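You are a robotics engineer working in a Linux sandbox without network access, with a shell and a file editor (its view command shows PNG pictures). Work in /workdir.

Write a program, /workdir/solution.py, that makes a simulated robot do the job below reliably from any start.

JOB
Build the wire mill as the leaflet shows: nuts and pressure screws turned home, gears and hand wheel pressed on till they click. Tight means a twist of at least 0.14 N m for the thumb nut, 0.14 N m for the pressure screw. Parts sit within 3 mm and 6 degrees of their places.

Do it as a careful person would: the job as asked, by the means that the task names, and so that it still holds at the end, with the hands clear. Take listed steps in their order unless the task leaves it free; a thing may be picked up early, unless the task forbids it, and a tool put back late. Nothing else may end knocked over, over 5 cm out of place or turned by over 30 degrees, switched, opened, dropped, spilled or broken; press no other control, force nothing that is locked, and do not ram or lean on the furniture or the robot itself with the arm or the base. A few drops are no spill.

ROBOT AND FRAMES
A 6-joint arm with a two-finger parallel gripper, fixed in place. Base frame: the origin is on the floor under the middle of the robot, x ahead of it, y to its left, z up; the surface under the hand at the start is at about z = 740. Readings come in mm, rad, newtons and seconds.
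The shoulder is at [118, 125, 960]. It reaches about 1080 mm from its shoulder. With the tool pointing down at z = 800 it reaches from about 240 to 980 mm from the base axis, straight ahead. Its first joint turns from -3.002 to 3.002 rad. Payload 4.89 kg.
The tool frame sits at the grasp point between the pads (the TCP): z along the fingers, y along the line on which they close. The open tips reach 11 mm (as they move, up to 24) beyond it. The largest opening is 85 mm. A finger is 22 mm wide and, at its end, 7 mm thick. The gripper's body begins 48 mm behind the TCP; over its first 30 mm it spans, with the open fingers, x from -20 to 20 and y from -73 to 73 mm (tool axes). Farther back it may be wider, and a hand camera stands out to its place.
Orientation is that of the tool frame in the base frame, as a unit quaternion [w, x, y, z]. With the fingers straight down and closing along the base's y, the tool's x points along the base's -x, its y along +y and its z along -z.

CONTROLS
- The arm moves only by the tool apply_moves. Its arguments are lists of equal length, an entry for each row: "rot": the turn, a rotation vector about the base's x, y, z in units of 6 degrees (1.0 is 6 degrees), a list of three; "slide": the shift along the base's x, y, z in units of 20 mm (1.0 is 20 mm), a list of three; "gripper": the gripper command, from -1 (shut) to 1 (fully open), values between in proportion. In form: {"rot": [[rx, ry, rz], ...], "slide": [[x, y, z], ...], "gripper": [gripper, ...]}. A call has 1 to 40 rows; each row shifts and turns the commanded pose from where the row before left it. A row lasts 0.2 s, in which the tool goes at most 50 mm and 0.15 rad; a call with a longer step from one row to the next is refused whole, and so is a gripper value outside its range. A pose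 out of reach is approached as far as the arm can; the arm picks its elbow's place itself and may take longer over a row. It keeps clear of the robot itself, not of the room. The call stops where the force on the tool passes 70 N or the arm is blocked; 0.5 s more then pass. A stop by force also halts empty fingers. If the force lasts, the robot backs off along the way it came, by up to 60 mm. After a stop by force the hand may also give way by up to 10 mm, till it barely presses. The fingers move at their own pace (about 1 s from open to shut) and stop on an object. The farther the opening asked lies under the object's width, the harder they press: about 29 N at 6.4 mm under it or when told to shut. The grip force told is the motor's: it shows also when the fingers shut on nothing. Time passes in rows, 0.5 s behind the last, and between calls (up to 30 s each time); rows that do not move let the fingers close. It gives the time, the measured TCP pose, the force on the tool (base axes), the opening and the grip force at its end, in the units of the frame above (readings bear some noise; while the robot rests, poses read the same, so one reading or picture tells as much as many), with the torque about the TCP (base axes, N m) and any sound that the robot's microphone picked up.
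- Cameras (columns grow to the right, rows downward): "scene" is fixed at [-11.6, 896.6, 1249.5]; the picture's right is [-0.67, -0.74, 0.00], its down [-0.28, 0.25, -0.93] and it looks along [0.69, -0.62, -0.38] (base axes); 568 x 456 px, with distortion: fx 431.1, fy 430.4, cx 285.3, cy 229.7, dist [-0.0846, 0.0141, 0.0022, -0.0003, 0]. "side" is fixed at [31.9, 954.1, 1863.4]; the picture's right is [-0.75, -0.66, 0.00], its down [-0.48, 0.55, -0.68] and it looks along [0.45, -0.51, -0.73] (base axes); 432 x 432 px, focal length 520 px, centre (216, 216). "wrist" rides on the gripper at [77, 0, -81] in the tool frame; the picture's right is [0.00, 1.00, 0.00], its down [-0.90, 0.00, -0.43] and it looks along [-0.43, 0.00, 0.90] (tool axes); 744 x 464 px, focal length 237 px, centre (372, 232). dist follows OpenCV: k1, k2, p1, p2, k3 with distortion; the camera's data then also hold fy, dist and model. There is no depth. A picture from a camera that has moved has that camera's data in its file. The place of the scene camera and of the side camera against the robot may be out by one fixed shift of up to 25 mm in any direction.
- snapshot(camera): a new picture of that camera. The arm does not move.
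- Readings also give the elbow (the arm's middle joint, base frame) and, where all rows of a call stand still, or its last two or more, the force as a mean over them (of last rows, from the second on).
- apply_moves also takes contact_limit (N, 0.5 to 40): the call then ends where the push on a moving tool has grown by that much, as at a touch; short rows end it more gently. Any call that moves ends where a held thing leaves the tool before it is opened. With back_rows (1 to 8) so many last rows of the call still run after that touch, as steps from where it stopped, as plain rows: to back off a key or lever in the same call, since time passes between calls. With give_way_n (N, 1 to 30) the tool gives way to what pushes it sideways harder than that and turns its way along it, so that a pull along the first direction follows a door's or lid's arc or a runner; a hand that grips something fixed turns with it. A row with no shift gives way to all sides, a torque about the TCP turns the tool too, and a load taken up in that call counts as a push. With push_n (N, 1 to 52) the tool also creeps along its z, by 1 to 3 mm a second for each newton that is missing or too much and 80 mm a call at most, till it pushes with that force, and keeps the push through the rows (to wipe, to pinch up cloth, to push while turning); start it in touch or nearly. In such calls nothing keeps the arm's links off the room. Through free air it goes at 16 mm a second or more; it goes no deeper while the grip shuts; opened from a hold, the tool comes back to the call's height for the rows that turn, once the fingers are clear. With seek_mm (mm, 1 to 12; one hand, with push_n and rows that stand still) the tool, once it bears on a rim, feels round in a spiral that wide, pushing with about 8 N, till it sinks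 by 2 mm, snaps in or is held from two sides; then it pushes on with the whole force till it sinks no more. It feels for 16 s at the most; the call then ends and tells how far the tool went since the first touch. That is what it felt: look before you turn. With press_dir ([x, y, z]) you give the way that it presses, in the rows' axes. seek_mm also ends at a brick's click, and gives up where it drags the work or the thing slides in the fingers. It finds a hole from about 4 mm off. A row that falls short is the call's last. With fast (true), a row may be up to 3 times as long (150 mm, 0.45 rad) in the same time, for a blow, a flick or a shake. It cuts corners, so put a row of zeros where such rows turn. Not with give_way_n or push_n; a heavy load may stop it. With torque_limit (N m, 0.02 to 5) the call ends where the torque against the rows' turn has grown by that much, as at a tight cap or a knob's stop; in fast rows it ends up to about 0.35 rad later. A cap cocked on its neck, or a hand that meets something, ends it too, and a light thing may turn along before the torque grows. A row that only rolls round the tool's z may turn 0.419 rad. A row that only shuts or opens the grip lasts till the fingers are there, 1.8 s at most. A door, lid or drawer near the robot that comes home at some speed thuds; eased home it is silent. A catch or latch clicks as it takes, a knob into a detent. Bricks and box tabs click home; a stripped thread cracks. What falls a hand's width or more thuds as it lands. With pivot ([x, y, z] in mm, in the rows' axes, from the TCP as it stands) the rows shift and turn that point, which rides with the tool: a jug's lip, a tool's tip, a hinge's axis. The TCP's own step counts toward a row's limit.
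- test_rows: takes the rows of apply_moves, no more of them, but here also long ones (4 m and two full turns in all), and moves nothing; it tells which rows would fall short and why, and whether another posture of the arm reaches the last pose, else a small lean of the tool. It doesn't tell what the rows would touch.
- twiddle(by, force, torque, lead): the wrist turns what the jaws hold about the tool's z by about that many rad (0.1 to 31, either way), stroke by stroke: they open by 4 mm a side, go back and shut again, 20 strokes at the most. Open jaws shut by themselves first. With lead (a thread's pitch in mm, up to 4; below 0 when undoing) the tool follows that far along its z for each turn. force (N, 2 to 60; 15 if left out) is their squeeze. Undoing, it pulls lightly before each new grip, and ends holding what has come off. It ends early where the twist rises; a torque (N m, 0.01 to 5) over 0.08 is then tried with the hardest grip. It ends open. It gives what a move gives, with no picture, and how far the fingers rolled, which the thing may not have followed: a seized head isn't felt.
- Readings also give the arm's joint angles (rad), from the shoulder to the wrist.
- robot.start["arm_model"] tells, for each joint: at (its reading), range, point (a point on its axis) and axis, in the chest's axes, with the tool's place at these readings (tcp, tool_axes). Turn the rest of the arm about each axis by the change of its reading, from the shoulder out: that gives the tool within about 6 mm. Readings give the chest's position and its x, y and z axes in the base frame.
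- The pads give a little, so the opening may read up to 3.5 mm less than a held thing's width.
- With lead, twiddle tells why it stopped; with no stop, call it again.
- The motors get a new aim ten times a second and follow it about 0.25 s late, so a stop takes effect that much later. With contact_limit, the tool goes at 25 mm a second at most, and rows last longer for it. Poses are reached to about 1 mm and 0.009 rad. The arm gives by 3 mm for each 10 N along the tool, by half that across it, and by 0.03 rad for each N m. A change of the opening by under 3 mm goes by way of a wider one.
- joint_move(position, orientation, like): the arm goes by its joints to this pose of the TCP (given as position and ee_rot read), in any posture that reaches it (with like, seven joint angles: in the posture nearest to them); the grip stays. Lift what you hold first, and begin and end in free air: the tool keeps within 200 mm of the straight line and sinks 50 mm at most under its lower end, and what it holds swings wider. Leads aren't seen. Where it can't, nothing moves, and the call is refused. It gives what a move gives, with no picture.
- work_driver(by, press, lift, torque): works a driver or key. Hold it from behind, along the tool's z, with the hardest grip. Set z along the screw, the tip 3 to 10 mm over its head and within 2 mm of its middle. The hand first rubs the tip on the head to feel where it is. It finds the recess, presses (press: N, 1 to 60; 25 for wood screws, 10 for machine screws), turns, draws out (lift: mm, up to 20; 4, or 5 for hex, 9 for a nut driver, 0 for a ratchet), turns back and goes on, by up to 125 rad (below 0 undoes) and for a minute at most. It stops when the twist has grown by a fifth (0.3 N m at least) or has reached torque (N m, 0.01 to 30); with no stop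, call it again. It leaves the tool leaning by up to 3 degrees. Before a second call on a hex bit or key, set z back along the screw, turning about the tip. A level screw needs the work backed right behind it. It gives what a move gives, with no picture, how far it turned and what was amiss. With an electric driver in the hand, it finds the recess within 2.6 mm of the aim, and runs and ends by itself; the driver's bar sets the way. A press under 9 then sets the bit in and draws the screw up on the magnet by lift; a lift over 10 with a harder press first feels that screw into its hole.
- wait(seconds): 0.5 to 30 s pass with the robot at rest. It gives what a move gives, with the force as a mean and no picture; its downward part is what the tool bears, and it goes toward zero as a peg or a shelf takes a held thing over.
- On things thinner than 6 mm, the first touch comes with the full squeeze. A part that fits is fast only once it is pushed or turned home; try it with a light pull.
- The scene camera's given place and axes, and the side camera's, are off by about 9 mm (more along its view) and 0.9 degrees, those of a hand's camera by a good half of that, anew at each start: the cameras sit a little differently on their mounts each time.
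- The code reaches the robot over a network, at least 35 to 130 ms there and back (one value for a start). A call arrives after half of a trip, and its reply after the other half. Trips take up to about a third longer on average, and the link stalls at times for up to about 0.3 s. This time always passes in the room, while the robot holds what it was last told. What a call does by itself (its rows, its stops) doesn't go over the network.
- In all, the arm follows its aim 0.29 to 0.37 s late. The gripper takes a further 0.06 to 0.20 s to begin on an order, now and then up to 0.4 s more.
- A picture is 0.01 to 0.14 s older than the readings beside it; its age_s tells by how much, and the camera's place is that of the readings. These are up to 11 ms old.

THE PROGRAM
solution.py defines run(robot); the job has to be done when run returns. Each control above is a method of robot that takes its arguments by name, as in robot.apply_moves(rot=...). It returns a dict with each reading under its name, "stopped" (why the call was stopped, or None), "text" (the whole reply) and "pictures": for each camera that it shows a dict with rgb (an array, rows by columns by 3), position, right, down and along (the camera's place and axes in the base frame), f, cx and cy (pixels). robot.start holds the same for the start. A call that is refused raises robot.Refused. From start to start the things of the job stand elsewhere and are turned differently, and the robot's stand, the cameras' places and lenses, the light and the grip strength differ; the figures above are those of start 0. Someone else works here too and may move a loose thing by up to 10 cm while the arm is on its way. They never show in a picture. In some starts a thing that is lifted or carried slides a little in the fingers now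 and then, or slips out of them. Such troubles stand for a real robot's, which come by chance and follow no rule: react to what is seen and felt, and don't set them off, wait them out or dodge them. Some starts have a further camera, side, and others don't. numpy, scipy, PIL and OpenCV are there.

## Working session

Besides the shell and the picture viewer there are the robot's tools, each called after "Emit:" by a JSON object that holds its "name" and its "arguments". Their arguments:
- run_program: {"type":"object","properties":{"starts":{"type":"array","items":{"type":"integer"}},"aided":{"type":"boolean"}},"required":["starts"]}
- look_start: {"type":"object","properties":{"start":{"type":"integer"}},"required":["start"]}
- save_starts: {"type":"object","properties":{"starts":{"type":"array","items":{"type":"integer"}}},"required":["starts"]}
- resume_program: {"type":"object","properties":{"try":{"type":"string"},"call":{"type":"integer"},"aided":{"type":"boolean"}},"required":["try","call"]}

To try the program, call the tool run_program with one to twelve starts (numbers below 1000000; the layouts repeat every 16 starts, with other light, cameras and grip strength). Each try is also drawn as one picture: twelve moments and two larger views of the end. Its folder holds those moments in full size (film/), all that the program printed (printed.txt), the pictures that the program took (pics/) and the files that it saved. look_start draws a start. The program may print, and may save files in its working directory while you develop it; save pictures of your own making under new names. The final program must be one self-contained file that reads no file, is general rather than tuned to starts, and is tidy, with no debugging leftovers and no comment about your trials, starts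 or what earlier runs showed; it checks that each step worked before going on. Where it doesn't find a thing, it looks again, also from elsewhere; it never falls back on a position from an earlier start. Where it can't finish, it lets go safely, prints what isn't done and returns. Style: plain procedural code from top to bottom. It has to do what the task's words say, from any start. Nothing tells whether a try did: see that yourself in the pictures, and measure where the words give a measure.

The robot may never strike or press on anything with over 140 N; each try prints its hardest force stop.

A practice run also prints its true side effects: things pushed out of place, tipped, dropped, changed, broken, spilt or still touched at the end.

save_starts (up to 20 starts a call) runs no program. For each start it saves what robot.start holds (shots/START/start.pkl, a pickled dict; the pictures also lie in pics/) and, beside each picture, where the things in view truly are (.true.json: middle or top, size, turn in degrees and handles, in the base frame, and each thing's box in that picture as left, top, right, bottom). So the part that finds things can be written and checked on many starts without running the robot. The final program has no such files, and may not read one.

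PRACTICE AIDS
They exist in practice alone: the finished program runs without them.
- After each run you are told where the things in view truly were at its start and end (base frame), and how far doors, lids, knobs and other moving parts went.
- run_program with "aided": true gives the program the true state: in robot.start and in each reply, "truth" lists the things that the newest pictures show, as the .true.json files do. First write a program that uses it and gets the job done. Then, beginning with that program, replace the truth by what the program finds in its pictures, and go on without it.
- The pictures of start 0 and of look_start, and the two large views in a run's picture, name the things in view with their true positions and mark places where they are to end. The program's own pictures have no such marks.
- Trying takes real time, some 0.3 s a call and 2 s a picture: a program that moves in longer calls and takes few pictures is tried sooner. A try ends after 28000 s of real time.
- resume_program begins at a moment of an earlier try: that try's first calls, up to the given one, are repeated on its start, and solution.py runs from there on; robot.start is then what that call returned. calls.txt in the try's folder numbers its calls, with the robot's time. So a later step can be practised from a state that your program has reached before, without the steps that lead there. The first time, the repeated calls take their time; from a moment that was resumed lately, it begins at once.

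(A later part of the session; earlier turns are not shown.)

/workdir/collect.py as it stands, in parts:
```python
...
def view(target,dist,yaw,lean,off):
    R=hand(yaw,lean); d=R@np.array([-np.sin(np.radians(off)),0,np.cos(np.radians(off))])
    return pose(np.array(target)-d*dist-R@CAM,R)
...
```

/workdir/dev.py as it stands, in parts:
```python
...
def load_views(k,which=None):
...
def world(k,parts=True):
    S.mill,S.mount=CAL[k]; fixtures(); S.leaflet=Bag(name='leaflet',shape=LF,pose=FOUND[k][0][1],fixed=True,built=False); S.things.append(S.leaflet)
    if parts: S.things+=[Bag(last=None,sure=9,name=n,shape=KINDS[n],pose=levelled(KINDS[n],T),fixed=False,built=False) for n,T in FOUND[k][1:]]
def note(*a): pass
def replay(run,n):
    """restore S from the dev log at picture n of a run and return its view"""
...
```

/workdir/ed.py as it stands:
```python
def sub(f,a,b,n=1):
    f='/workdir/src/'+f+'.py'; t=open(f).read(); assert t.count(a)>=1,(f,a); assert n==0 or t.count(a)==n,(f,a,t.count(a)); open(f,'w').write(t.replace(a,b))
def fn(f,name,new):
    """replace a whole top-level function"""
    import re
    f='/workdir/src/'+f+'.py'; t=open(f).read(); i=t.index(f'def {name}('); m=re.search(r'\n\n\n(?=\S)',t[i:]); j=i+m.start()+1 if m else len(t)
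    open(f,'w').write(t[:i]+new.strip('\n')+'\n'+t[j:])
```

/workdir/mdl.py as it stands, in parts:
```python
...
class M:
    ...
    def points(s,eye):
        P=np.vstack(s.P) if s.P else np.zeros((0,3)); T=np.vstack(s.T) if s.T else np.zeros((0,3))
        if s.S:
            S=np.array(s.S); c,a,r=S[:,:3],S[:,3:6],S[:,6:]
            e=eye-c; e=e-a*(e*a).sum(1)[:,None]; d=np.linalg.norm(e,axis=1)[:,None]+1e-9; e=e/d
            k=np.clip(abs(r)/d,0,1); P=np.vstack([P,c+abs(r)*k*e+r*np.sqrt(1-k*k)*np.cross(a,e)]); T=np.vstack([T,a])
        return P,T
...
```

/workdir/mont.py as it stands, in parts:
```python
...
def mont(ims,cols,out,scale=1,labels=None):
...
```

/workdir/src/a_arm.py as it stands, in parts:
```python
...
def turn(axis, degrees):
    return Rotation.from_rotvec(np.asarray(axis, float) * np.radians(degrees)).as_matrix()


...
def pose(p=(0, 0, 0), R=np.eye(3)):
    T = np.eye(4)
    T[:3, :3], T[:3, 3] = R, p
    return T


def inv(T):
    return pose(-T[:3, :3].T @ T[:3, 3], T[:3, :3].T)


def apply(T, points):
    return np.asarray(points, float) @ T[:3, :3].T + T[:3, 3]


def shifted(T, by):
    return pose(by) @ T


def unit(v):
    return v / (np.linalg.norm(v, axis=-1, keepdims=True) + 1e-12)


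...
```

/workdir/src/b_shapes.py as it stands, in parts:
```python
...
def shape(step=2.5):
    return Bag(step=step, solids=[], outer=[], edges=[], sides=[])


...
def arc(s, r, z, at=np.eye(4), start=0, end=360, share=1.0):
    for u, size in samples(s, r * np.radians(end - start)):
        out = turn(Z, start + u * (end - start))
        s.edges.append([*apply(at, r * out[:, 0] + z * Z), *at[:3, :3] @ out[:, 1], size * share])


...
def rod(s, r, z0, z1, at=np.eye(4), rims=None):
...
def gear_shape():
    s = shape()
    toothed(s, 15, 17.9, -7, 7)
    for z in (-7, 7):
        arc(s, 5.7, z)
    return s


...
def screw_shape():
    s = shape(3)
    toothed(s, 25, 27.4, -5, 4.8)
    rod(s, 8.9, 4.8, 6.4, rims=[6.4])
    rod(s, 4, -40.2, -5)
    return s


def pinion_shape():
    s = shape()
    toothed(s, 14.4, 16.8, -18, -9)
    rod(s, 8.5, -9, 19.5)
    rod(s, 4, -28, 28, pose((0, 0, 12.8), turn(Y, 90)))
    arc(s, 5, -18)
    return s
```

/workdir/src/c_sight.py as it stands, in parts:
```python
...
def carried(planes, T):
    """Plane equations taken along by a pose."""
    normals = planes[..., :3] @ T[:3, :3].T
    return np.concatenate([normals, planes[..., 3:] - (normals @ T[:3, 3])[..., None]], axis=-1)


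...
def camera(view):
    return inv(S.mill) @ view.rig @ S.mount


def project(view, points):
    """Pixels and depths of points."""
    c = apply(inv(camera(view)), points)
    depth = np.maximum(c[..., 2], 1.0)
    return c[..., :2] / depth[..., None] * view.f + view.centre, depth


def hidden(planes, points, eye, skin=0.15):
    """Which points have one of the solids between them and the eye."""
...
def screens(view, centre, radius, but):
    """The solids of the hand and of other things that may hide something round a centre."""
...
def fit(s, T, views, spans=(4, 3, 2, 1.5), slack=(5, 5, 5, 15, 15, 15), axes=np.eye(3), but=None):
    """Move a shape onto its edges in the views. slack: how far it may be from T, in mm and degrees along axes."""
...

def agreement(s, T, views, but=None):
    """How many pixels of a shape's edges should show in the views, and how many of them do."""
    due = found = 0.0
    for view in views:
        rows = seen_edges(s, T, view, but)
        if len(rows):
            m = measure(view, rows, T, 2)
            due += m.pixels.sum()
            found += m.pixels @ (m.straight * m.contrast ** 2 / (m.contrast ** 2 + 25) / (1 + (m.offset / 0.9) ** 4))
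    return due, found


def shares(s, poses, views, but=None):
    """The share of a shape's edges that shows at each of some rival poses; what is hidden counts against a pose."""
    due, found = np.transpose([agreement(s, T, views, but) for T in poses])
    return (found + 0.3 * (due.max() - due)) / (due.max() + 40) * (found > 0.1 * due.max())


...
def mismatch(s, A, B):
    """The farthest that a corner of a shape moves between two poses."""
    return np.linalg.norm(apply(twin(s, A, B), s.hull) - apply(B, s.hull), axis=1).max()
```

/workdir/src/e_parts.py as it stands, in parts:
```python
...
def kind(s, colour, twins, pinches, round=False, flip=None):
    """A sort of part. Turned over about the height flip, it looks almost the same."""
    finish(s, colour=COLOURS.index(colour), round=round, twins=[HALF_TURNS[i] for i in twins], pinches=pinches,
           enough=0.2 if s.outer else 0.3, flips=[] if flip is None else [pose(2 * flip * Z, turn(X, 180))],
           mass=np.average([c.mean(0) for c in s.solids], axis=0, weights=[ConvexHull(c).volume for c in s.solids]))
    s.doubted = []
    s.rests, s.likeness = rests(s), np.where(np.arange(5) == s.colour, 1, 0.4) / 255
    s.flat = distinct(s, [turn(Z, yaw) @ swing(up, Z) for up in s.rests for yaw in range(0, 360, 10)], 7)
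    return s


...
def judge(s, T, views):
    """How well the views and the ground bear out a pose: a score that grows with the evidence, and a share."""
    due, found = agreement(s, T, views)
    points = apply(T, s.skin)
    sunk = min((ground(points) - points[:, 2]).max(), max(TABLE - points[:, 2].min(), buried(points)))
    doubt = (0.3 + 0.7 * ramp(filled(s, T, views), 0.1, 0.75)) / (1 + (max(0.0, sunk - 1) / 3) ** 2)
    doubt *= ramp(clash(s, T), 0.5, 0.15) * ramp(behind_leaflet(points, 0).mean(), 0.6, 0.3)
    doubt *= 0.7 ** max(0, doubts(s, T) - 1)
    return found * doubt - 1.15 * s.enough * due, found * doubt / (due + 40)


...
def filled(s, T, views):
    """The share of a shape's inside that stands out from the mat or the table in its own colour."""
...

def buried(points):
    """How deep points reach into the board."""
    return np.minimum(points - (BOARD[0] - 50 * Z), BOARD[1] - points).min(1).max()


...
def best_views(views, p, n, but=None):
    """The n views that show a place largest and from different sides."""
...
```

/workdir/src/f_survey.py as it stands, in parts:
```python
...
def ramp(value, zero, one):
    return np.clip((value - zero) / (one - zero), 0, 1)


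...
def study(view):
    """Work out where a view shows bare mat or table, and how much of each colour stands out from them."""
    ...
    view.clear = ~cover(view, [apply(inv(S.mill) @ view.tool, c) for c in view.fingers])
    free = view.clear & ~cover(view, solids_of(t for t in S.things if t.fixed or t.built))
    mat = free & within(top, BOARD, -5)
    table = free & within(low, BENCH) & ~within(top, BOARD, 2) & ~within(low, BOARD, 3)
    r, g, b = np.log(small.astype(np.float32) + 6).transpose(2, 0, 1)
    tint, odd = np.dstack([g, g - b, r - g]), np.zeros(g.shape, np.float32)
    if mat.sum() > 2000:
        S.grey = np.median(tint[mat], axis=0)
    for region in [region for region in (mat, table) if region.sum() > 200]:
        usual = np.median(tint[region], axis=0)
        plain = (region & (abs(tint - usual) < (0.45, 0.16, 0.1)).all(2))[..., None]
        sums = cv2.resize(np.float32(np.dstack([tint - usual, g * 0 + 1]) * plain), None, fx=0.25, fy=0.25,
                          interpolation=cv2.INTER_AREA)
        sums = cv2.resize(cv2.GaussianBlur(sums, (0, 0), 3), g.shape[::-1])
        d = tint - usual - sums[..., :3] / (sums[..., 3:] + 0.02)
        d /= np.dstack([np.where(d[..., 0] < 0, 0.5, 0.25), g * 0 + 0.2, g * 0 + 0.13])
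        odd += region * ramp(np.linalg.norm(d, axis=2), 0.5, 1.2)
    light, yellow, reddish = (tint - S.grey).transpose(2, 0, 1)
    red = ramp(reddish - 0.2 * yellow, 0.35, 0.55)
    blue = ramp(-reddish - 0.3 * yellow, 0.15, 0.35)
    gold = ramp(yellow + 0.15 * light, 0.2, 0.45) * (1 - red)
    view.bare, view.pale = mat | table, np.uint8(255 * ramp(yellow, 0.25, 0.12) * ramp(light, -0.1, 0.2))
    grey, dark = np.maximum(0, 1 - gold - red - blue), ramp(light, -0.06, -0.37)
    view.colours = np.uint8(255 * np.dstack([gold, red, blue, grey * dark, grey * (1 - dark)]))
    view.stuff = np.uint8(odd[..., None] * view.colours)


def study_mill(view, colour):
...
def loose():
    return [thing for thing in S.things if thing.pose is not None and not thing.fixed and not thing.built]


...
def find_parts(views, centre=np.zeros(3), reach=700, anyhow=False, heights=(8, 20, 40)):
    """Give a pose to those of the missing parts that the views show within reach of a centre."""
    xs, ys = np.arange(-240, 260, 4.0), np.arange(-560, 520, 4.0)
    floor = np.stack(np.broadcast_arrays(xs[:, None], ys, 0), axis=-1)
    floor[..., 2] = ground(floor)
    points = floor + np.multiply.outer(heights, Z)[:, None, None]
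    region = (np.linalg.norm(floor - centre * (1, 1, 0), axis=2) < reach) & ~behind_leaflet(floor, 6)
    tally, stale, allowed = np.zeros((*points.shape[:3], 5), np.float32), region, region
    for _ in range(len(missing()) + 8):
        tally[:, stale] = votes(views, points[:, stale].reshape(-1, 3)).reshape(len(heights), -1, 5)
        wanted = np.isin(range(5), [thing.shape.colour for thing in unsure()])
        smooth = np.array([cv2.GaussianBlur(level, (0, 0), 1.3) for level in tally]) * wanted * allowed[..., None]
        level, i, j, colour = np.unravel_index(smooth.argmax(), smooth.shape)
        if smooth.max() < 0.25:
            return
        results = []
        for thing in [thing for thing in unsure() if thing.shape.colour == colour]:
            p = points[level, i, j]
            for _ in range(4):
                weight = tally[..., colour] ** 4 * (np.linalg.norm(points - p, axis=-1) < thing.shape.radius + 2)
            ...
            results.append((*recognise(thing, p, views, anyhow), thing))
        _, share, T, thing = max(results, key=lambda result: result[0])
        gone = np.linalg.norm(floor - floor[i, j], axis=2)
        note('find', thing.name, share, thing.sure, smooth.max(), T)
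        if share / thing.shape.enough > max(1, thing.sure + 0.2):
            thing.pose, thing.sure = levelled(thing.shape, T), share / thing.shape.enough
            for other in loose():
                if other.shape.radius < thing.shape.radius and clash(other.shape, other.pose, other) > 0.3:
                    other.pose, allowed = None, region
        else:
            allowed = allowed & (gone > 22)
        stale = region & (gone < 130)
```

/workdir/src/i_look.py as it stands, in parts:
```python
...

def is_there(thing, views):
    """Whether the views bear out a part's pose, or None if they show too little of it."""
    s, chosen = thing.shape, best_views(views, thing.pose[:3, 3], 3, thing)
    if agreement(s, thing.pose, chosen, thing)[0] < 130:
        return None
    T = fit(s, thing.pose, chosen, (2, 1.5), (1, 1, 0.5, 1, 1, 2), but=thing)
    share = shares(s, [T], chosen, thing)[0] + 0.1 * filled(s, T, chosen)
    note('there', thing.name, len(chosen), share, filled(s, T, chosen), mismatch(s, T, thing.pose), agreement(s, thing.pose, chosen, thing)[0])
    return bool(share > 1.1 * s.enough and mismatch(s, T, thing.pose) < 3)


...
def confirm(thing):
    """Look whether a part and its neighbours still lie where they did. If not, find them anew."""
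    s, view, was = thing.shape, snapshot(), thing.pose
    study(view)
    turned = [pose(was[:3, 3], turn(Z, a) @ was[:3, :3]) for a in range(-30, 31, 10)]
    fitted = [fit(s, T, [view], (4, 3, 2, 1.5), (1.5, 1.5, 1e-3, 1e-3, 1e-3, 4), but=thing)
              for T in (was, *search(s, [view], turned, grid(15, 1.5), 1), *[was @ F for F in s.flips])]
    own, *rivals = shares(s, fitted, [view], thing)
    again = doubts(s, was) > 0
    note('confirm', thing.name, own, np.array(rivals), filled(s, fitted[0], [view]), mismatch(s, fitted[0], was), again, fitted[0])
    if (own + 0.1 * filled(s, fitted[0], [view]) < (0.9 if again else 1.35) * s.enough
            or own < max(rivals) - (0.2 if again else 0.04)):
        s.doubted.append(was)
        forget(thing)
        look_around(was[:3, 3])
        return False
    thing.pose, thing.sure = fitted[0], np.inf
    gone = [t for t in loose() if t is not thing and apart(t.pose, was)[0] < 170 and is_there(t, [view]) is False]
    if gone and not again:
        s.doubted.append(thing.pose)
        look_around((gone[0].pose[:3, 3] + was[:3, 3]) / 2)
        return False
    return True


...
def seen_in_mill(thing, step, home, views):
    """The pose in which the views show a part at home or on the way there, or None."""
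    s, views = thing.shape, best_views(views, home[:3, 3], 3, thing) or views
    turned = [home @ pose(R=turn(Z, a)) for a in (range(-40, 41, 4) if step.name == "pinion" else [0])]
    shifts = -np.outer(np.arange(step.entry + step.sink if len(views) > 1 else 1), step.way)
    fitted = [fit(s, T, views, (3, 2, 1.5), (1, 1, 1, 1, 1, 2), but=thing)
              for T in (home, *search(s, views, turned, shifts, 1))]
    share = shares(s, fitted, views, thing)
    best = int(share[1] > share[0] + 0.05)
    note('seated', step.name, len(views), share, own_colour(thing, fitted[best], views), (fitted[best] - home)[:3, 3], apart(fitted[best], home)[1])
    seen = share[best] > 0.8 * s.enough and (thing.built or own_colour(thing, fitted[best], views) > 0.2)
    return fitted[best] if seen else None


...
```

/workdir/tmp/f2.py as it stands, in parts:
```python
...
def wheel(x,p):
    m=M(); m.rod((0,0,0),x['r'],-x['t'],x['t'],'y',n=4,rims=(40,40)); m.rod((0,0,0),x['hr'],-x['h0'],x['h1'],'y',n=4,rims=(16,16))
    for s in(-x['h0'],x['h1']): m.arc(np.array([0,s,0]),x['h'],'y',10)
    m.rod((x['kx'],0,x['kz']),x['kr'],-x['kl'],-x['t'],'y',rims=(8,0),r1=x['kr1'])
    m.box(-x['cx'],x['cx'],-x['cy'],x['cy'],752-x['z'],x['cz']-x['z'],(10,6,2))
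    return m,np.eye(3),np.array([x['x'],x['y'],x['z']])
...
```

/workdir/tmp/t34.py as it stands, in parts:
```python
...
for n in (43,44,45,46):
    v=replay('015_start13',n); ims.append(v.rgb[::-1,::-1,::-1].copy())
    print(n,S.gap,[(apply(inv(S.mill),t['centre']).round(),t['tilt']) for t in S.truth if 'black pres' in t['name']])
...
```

View /workdir/tmp/m.png

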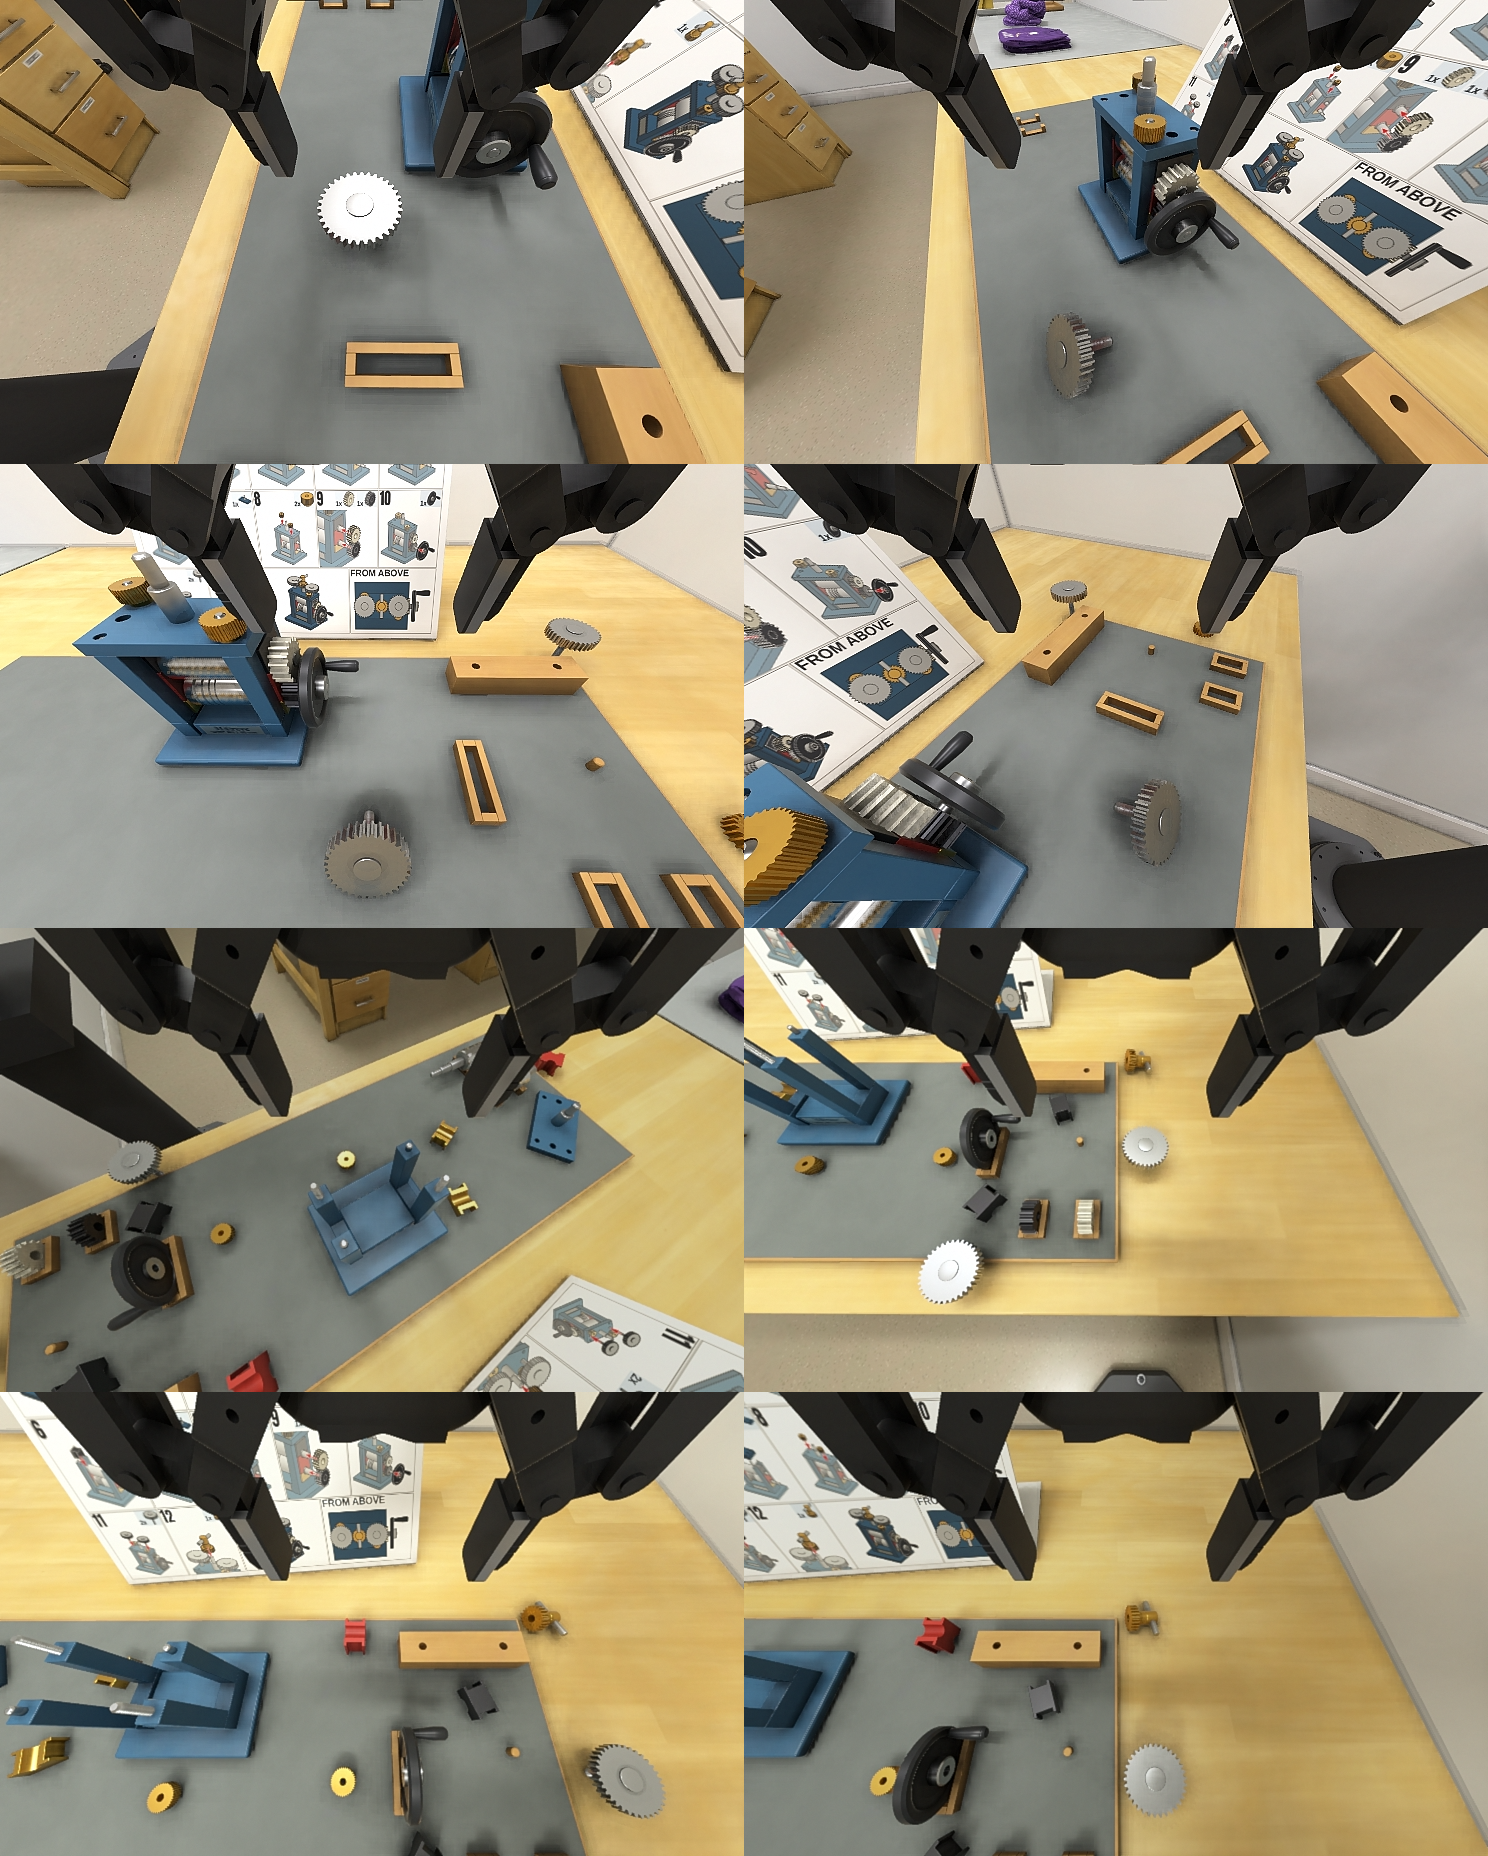

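```bash
cd /workdir && cat > tmp/t42.py <<'EOF'
exec(open('/workdir/dev.py').read())
RING={'pressure screw':(26.2,4.8),'pinion':(15.6,-9),'white gear':(16.5,7),'black gear':(16.5,7)}
F={}
for k in range(0,16,2):
    world(k); V=load_views(k)
    for t in loose():
        if t.name not in RING: continue
        r,z=RING[t.name]
        for v in best_views(V,t.pose[:3,3],4,t):
            e=apply(inv(t.pose),camera(v)[:3,3]); zz=z if t.name[-4:]!='gear' else z*np.sign(e[2])
            if abs(unit(e)[2])<.45: continue
            a=np.arange(256)*2*np.pi/256; P=apply(t.pose,np.c_[r*np.cos(a),r*np.sin(a),a*0+zz]); uv,d=project(v,P)
            x=cv2.remap(v.tones,np.float32(uv)[None],None,cv2.INTER_CUBIC)[0].astype(float)/100
            p=(abs(np.fft.rfft(x,axis=0))**2).sum(1)[12:50]; F.setdefault(t.name,[]).append(p/p.sum())
for n,p in F.items():
    m=np.mean(p,0); i=m.argsort()[::-1][:4]; print(n,len(p),i+12,m[i])
EOF
python tmp/t42.py
```

```text
white gear 21 [17 18 13 19] [0.21 0.19 0.1  0.09]
black gear 11 [18 19 22 17] [0.2  0.15 0.11 0.08]
pressure screw 59 [34 33 35 32] [0.43 0.32 0.11 0.05]
pinion 28 [20 21 19 22] [0.29 0.16 0.13 0.09]
```

```bash
cd /workdir && cat > tmp/e1.py <<'EOF'
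from ed import *
sub('b_shapes','edges=[], sides=[])','edges=[], sides=[], teeth=None)')
fn('b_shapes','toothed','''
def toothed(s, count, root, tip, z0, z1):
    """A gear wheel. Its teeth are kept as runs of points over three teeth each, on both faces and on the rim."""
    rod(s, tip, z0, z1, rims=())
    s.solids[-1][:, :2] *= root / tip
    s.outer.append(s.solids[-1] * (tip / root, tip / root, 1))
    for r, z in product((root, tip), (z0, z1)):
        arc(s, r, z, share=0.35)
    a = np.add.outer(np.arange(count), np.arange(12) / 4) * 2 * np.pi / count
    s.teeth = np.vstack([np.dstack([r * np.cos(a), r * np.sin(a), np.full(a.shape, z)])
                         for r, z in (((root + tip) / 2, z0), ((root + tip) / 2, z1), (tip - 0.7, (z0 + z1) / 2))])
''')
sub('b_shapes','toothed(s, 15,','toothed(s, 18, 15,')
sub('b_shapes','toothed(s, 25,','toothed(s, 34, 25,')
sub('b_shapes','toothed(s, 14.4,','toothed(s, 20, 14.4,')
sub('c_sight','''def agreement(''','''def beat(s, T, view, but):
    """How many pixels of a gear's teeth should show in a view, and how many of them show the beat of teeth."""
    eye, runs = camera(view)[:3, 3], apply(T, s.teeth)
    uv, depth = project(view, runs)
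    pitch = np.linalg.norm(uv[:, 8] - uv[:, 4], axis=1)
    seen = ((depth > 30) & (uv > 2).all(2) & (uv < view.size - 3).all(2)).all(1) & (pitch > 2.5)
    seen &= ~hidden(np.vstack([screens(view, T[:3, 3], s.radius, but), carried(s.planes, T)]), runs[:, 6], eye)
    tones = cv2.remap(view.tones, np.float32(uv), None, cv2.INTER_CUBIC) / 100
    tones -= tones.mean(1, keepdims=True)
    share = (abs(1j ** np.arange(12) @ tones) ** 2).sum(1) / 6 / ((tones ** 2).sum((1, 2)) + BEAT[0])
    return pitch @ seen / 2, (pitch * ramp(share, *BEAT[1:])) @ seen / 2


BEAT = [30, 0.15, 0.6]


def agreement(''')
EOF
PYTHONPATH=. python tmp/e1.py; cat > tmp/t43.py <<'EOF'
exec(open('/workdir/dev.py').read())
F={}; rng=np.random.default_rng(0)
SETS=[(10,.15,.6),(30,.15,.6),(100,.15,.6),(30,.1,.45),(100,.1,.45),(300,.05,.4)]
for k in range(0,16):
    world(k); V=load_views(k,range(15))
    for t in loose():
        if t.shape.teeth is None: continue
        vs=best_views(V,t.pose[:3,3],4,t); s=t.shape
        for tag,T in [('true',t.pose),('1.5mm',shifted(t.pose,1.5*unit(rng.normal(size=3)))),('off',shifted(t.pose,14*unit(rng.normal(size=3)))@pose(R=turn(X,40))),('mill',pose(rng.uniform((-35,-30,40),(-25,30,100)),Rotation.random(random_state=rng).as_matrix()))]:
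            if tag=='mill': vs=best_views(V,T[:3,3],4,t)
            if not vs: continue
            r=[]
            for BEAT in SETS:
                d,f=np.sum([beat(s,T,v,t) for v in vs],0); r.append(f/(d+10))
            a=agreement(s,T,vs,t); F.setdefault((t.name,tag),[]).append(r+[a[1]/(a[0]+40),d/a[0]])
for n,p in sorted(F.items()):
    print(f'{n[0]:14s} {n[1]:6s}',np.percentile(p,3 if n[1] in('true','1.5mm') else 97,axis=0),np.median(p,0))
EOF
python tmp/t43.py
```

```text
black gear     1.5mm  [0.2  0.2  0.19 0.28 0.27 0.32 0.27 0.55] [0.31 0.31 0.3  0.43 0.42 0.48 0.3  0.57]
black gear     mill   [0.03 0.03 0.02 0.07 0.06 0.11 0.1  0.74] [0.01 0.01 0.01 0.03 0.03 0.06 0.08 0.63]
black gear     off    [0.13 0.13 0.12 0.2  0.19 0.25 0.22 0.74] [0.04 0.04 0.04 0.08 0.08 0.12 0.17 0.73]
black gear     true   [0.27 0.27 0.26 0.37 0.36 0.41 0.41 0.55] [0.4  0.4  0.4  0.52 0.52 0.57 0.45 0.56]
pinion         1.5mm  [0.14 0.14 0.13 0.22 0.22 0.28 0.29 0.22] [0.43 0.43 0.42 0.53 0.52 0.56 0.38 0.3 ]
pinion         mill   [0.02 0.02 0.02 0.05 0.04 0.08 0.1  0.51] [0.01 0.01 0.01 0.03 0.02 0.06 0.08 0.27]
pinion         off    [0.11 0.11 0.11 0.18 0.17 0.23 0.2  0.31] [0.03 0.03 0.02 0.06 0.06 0.11 0.15 0.26]
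pinion         true   [0.25 0.25 0.24 0.36 0.35 0.41 0.44 0.22] [0.51 0.5  0.5  0.59 0.59 0.63 0.54 0.3 ]
pressure screw 1.5mm  [0.48 0.47 0.44 0.55 0.53 0.54 0.23 0.56] [0.7  0.7  0.69 0.78 0.77 0.79 0.3  0.7 ]
pressure screw mill   [0.02 0.02 0.02 0.05 0.05 0.09 0.12 0.76] [0.01 0.01 0.01 0.04 0.03 0.06 0.08 0.55]
pressure screw off    [0.1  0.1  0.1  0.15 0.14 0.17 0.14 0.75] [0.03 0.03 0.02 0.07 0.06 0.1  0.11 0.55]
pressure screw true   [0.54 0.53 0.5  0.62 0.59 0.6  0.29 0.56] [0.75 0.75 0.74 0.82 0.81 0.84 0.39 0.7 ]
white gear     1.5mm  [0.27 0.26 0.26 0.35 0.35 0.4  0.31 0.56] [0.35 0.35 0.34 0.46 0.45 0.51 0.37 0.59]
white gear     mill   [0.03 0.03 0.03 0.07 0.07 0.11 0.14 0.69] [0.01 0.01 0.01 0.04 0.03 0.07 0.07 0.63]
white gear     off    [0.12 0.12 0.12 0.17 0.17 0.23 0.22 0.78] [0.03 0.03 0.03 0.08 0.07 0.12 0.18 0.72]
white gear     true   [0.3  0.3  0.29 0.39 0.38 0.43 0.42 0.57] [0.47 0.46 0.46 0.56 0.56 0.6  0.49 0.59]
```

```bash
cd /workdir && cat > tmp/e1.py <<'EOF'
from ed import *
sub('c_sight','''+ BEAT[0])
    return pitch @ seen / 2, (pitch * ramp(share, *BEAT[1:])) @ seen / 2


BEAT = [30, 0.15, 0.6]
''','''+ 100)
    return 0.75 * pitch @ seen, 0.75 * (pitch * ramp(share, 0.1, 0.45)) @ seen
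''')
sub('c_sight','''def shares(''','''def evidence(s, T, views, but=None):
    """The same for edges and teeth together."""
    teeth = [beat(s, T, view, but) for view in views if s.teeth is not None]
    return np.sum([agreement(s, T, views, but), *teeth], axis=0)


def shares(''')
sub('e_parts','due, found = agreement(s, T, views)\n    points','due, found = evidence(s, T, views)\n    points')
sub('e_parts','enough=0.2 if s.outer else 0.3','enough=0.25 if s.outer else 0.3')
sub('e_parts','''def buried(''','''def clarity(thing, T, views):
    """How clearly the views show a part at T, where 1 is just enough."""
    due, found = evidence(thing.shape, T, views, thing)
    return (found / (due + 40) + 0.1 * filled(thing.shape, T, views)) / thing.shape.enough


def buried(''')
fn('i_look','is_there','''
def is_there(thing, views):
    """Whether the views bear out a part's pose, or None if they show too little of it."""
    s, chosen = thing.shape, best_views(views, thing.pose[:3, 3], 3, thing)
    if agreement(s, thing.pose, chosen, thing)[0] < 130:
        return None
    T = fit(s, thing.pose, chosen, (2, 1.5), (1, 1, 0.5, 1, 1, 2), but=thing)
    note('there', thing.name, len(chosen), clarity(thing, T, chosen), filled(s, T, chosen), mismatch(s, T, thing.pose))
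    return bool(clarity(thing, T, chosen) > 1.1 and mismatch(s, T, thing.pose) < 3)
''')
sub('i_look','''    if (own + 0.1 * filled(s, fitted[0], [view]) < (0.9 if again else 1.35) * s.enough
            or own < max(rivals) - (0.2 if again else 0.04)):''','''    if clarity(thing, fitted[0], [view]) < (0.9 if again else 1.3) or own < max(rivals) - (0.2 if again else 0.04):''')
sub('i_look',"note('confirm', thing.name, own, np.array(rivals), filled","note('confirm', thing.name, own, np.array(rivals), clarity(thing, fitted[0], [view]), filled")
sub('i_look','seen = share[best] > 0.8 * s.enough and','seen = clarity(thing, fitted[best], views) > 1.1 and')
sub('i_look',"len(views), share, own_colour","len(views), share, clarity(thing, fitted[best], views), own_colour")
sub('f_survey','''    for region in [region for region in (mat, table) if region.sum() > 200]:
''','''    fine = np.float32(view.tones[..., 1])
    fine = cv2.GaussianBlur(abs(fine - cv2.GaussianBlur(fine, (0, 0), 1.2)), (0, 0), 2)[::2, ::2]
    busy = np.zeros(g.shape, np.float32)
    for region in [region for region in (mat, table) if region.sum() > 200]:
        busy += region * ramp(fine - 1.5 * np.median(fine[region]), BUSY[0], BUSY[1])
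''')
sub('f_survey','''    view.stuff = np.uint8(odd[..., None] * view.colours)
''','''    view.stuff = np.uint8(odd[..., None] * view.colours)
    view.stuff[..., 4] = np.maximum(view.stuff[..., 4], 255 * busy * grey - view.stuff[..., 3] / 2)
''')
sub('f_survey','''tally, stale, allowed = np.zeros((*points.shape[:3], 5), np.float32), region, region
''','''tally, stale = np.zeros((*points.shape[:3], 5), np.float32), region
    allowed = np.dstack([region] * 5)
''')
sub('f_survey','* wanted * allowed[..., None]','* wanted * allowed')
sub('f_survey','other.pose, allowed = None, region','other.pose, allowed[..., other.shape.colour] = None, region')
sub('f_survey','allowed = allowed & (gone > 22)','allowed[..., colour] &= gone > 22')
EOF
PYTHONPATH=. python tmp/e1.py; cat > tmp/t40.py <<'EOF'
exec(open('/workdir/dev.py').read())
BUSY=(30,110)
PAL=np.array([(0,200,255),(0,0,255),(255,80,0),(0,160,0),(255,255,255)])/255
ims=[]
for run,n in [('016_start24',68),('016_start24',69),('016_start31',73),('016_start31',75),('016_start31',8),('015_start13',12)]:
    v=replay(run,n); study(v)
    c=np.uint8(np.minimum(255,v.stuff@PAL+(~v.bare)[...,None]*(60,0,60)))
    ims+=[cv2.resize(v.rgb[...,::-1],None,fx=.5,fy=.5,interpolation=cv2.INTER_AREA)[::-1,::-1],c[::-1,::-1]]
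mont(ims,4,'tmp/m.png')
EOF
python tmp/t40.py
```

```text
(no output)
```

View /workdir/tmp/m.png

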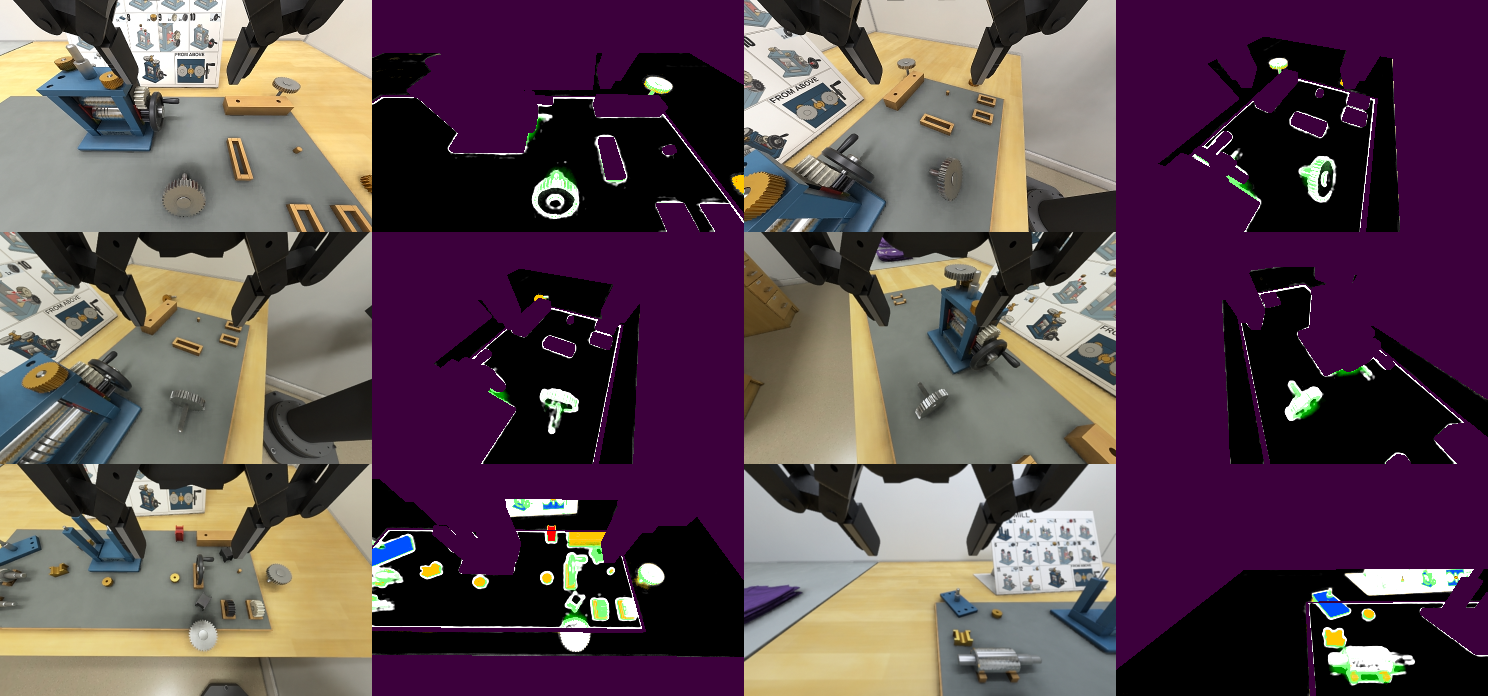

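```bash
cd /workdir && ls && wc -l src/* && cat build.py && cat src/0_head* src/a_arm*
```

```text
__pycache__
ba.py
build.py
collect.py
dev.py
devlog.py
ed.py
geo.py
lg.py
mdl.py
mont.py
pics
pr.sh
runs
shots
solution.py
src
start0
tmp
xl2.py
xlib.py
   11 src/0_head.py
  162 src/a_arm.py
  226 src/b_shapes.py
  286 src/c_sight.py
   41 src/d_find.py
  242 src/e_parts.py
  187 src/f_survey.py
  246 src/g_plan.py
   28 src/h_steps.py
  267 src/i_look.py
  320 src/j_work.py
 2016 total
"""python build.py [dev]: join src/*.py into solution.py"""
import glob,sys,re
t=''.join(open(f).read() for f in sorted(glob.glob('/workdir/src/*.py')))
if 'dev' in sys.argv: t="import os; os.environ['OPENBLAS_NUM_THREADS']='1'\n"+t+'\ncv2.setNumThreads(1)\n'+open('/workdir/devlog.py').read()+''.join(open(f).read() for f in sys.argv[2:])
else: t=re.sub(r'(?m)^ *note\(.*\n','',t)
open('/workdir/solution.py','w').write(t); compile(t,'s','exec'); print(len(t.split('\n')),'lines')
"""Builds the wire mill from its parts, as the leaflet shows."""
from functools import cache
from itertools import combinations, product
from types import SimpleNamespace as Bag

import cv2
import numpy as np
from scipy.linalg import block_diag
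from scipy.optimize import least_squares
from scipy.spatial import ConvexHull
from scipy.spatial.transform import Rotation

# ---------------------------------------------------------------- poses
# Poses are 4x4 matrices in mm. Once the mill is found, all of them are in the mill's frame: the origin is
# under the middle of the mill on the mat, x points away from the robot and y runs along the rolls.

X, Y, Z = np.eye(3)
DOWN = np.diag([-1.0, 1.0, -1.0])
S = Bag()  # the robot's state and what is known about the bench


class Trouble(Exception):
    """A step did not work out; the message says why."""


def turn(axis, degrees):
    return Rotation.from_rotvec(np.asarray(axis, float) * np.radians(degrees)).as_matrix()


def rotvec(R):
    return Rotation.from_matrix(R).as_rotvec()


def pose(p=(0, 0, 0), R=np.eye(3)):
    T = np.eye(4)
    T[:3, :3], T[:3, 3] = R, p
    return T


def inv(T):
    return pose(-T[:3, :3].T @ T[:3, 3], T[:3, :3].T)


def apply(T, points):
    return np.asarray(points, float) @ T[:3, :3].T + T[:3, 3]


def shifted(T, by):
    return pose(by) @ T


def unit(v):
    return v / (np.linalg.norm(v, axis=-1, keepdims=True) + 1e-12)


def angle(a, b):
    return np.degrees(np.arccos(np.clip(unit(a) @ unit(b), -1, 1)))


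def tilt(T):
    """How far tool poses are from pointing straight down, in degrees."""
    return np.degrees(np.arccos(np.clip(-T[..., 2, 2], -1, 1)))


def apart(A, B):
    """Distance in mm and angle in degrees between two poses."""
    return np.linalg.norm(A[:3, 3] - B[:3, 3]), np.degrees(np.linalg.norm(rotvec(A[:3, :3] @ B[:3, :3].T)))


def swing(a, b):
    """The shortest rotation that takes direction a to direction b."""
    axis = np.cross(a, b)
    if np.linalg.norm(axis) < 1e-9:
        axis = np.cross(a, [0.6, 0.48, 0.64])
    return turn(unit(axis), angle(a, b))


def hand(yaw, lean=0.0):
    """Tool axes pointing down, leaning away from the camera's side by lean and turned by yaw."""
    return turn(Z, yaw) @ turn(Y, -lean) @ DOWN


# ---------------------------------------------------------------- the arm

def measure_arm(start):
    model = start["arm_model"]
    point, axis = np.array(model["point"]), np.array(model["axis"])

    def link(i, j):
        return np.linalg.norm(np.cross(point[j] - point[i], axis[1]))

    S.arm = Bag(base=point[0] + start["chest position"], side=(point[6] - point[0]) @ axis[1],
                stretch=link(1, 3) + link(3, 4), wrist=(point[6] - point[5]) @ -axis[5],
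                tool=np.linalg.norm(point[6] - model["tcp"]) + (point[6] - point[5]) @ axis[6],
                roll=model["range"][6][1])


def joints(T):
    """The arm's posture at tool poses: spare reach in mm, angles in rad, and the axes of its wrist and forearm."""
    T = S.mill @ T
    x, z = T[..., :3, 0], T[..., :3, 2]
    c = T[..., :3, 3] - S.arm.tool * z - S.arm.base
    base = np.arctan2(c[..., 1], c[..., 0]) - np.arcsin(np.minimum(1, S.arm.side / np.hypot(c[..., 0], c[..., 1])))
    n = np.stack([-np.sin(base), np.cos(base), 0 * base], axis=-1)
    e = unit(np.cross(z, n))
    end = c - S.arm.side * n - S.arm.wrist * e
    spare = S.arm.stretch - np.linalg.norm(end, axis=-1)
    rise = np.sqrt(np.maximum(0, spare * (2 * S.arm.stretch - spare)))[..., None] / 2
    return Bag(spare=spare, base=base, bend=np.arccos(np.clip(np.sum(z * n, -1), -1, 1)),
               roll=np.arctan2(np.sum(np.cross(-e, x) * z, -1), np.sum(-e * x, -1)),
               links=[(c + 60 * z, c - 20 * z), (c + 10 * e, c - (S.arm.wrist + 10) * e),
                      (c - S.arm.wrist * e, end - 14 * n), (end + 7 * n, end / 2 + rise * np.cross(unit(end), n))])


def reachable(T):
    """Whether the arm gets to tool poses and keeps off the walls there."""
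    j = joints(T)
    ends = apply(inv(S.mill), np.array(j.links) + S.arm.base)
    return (((ends[..., 0] < S.back_wall - 45) & (ends[..., 1] > S.side_wall + 35)).all((0, 1)) & (j.spare > 6)
            & (j.spare < 600) & (abs(j.bend - np.pi / 2) < 1.15) & (abs(j.roll) < S.arm.roll - 0.15))


def unwound_yaw(T):
    """The tool's yaw in degrees, counted on as the wrist is wound."""
    j, R = joints(T), swing(T[:3, 2], -Z) @ T[:3, :3]
    near = np.degrees(j.base - j.roll - np.arctan2(S.mill[1, 0], S.mill[0, 0]))
    return near + (np.degrees(np.arctan2(-R[0, 1], R[1, 1])) - near + 180) % 360 - 180


def between(A, B, step, degrees):
    """Poses from A on to B: a straight line, with the wrist turning the way that its range allows."""
    a, b = unwound_yaw(A), unwound_yaw(B)
    la, lb = rotvec(swing(-Z, A[:3, 2])), rotvec(swing(-Z, B[:3, 2]))
    spin = np.hypot(b - a, np.degrees(np.linalg.norm(lb - la)))
    n = int(max(1, np.ceil(apart(A, B)[0] / step), np.ceil(spin / degrees)))
    return [pose(A[:3, 3] + u * (B[:3, 3] - A[:3, 3]),
                 Rotation.from_rotvec(la + u * (lb - la)).as_matrix() @ hand(a + u * (b - a)))
            for u in np.arange(1, n + 1) / n]


def take(reply):
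    """Keep the readings of a reply."""
    w, x, y, z = reply["ee_rot"]
    S.reply, S.gap = reply, reply["finger_gap"]
    S.tool = inv(S.mill) @ pose(reply["position"], Rotation.from_quat([x, y, z, w]).as_matrix())
    S.force = S.mill[:3, :3].T @ (reply.get("mean force") or reply["contact_force"])
    S.heard += reply.get("heard") or ""
    return reply["stopped"]


def follow(poses, gaps=None, **options):
    """Run one row for each pose, starting from the measured one. Returns why it stopped early, or None."""
    gaps = [S.asked] * len(poses) if gaps is None else gaps
    R, chain = S.mill[:3, :3], [S.tool] + list(poses)
    slide = [(R @ (B[:3, 3] - A[:3, 3]) / 20).round(6).tolist() for A, B in zip(chain, poses)]
    rot = [(R @ rotvec(B[:3, :3] @ A[:3, :3].T) / np.radians(6)).round(6).tolist() for A, B in zip(chain, poses)]
    gripper = [float(np.clip(gap / 42.5 - 1, -1, 1)) for gap in gaps]
    S.asked = gaps[-1]
    for i in range(0, len(poses), 40):
        rows = slice(i, i + 40)
        stopped = take(S.robot.apply_moves(slide=slide[rows], rot=rot[rows], gripper=gripper[rows], **options))
        if stopped:
            return stopped
    return None


def rows_to(goals, step=42.0, degrees=7.5):
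    """Poses for the rows that lead through the goals in straight lines."""
    return [T for A, B in zip([S.tool, *goals], goals) for T in between(A, B, step, degrees)]


def grip(gap):
    follow([S.tool], [gap])
```

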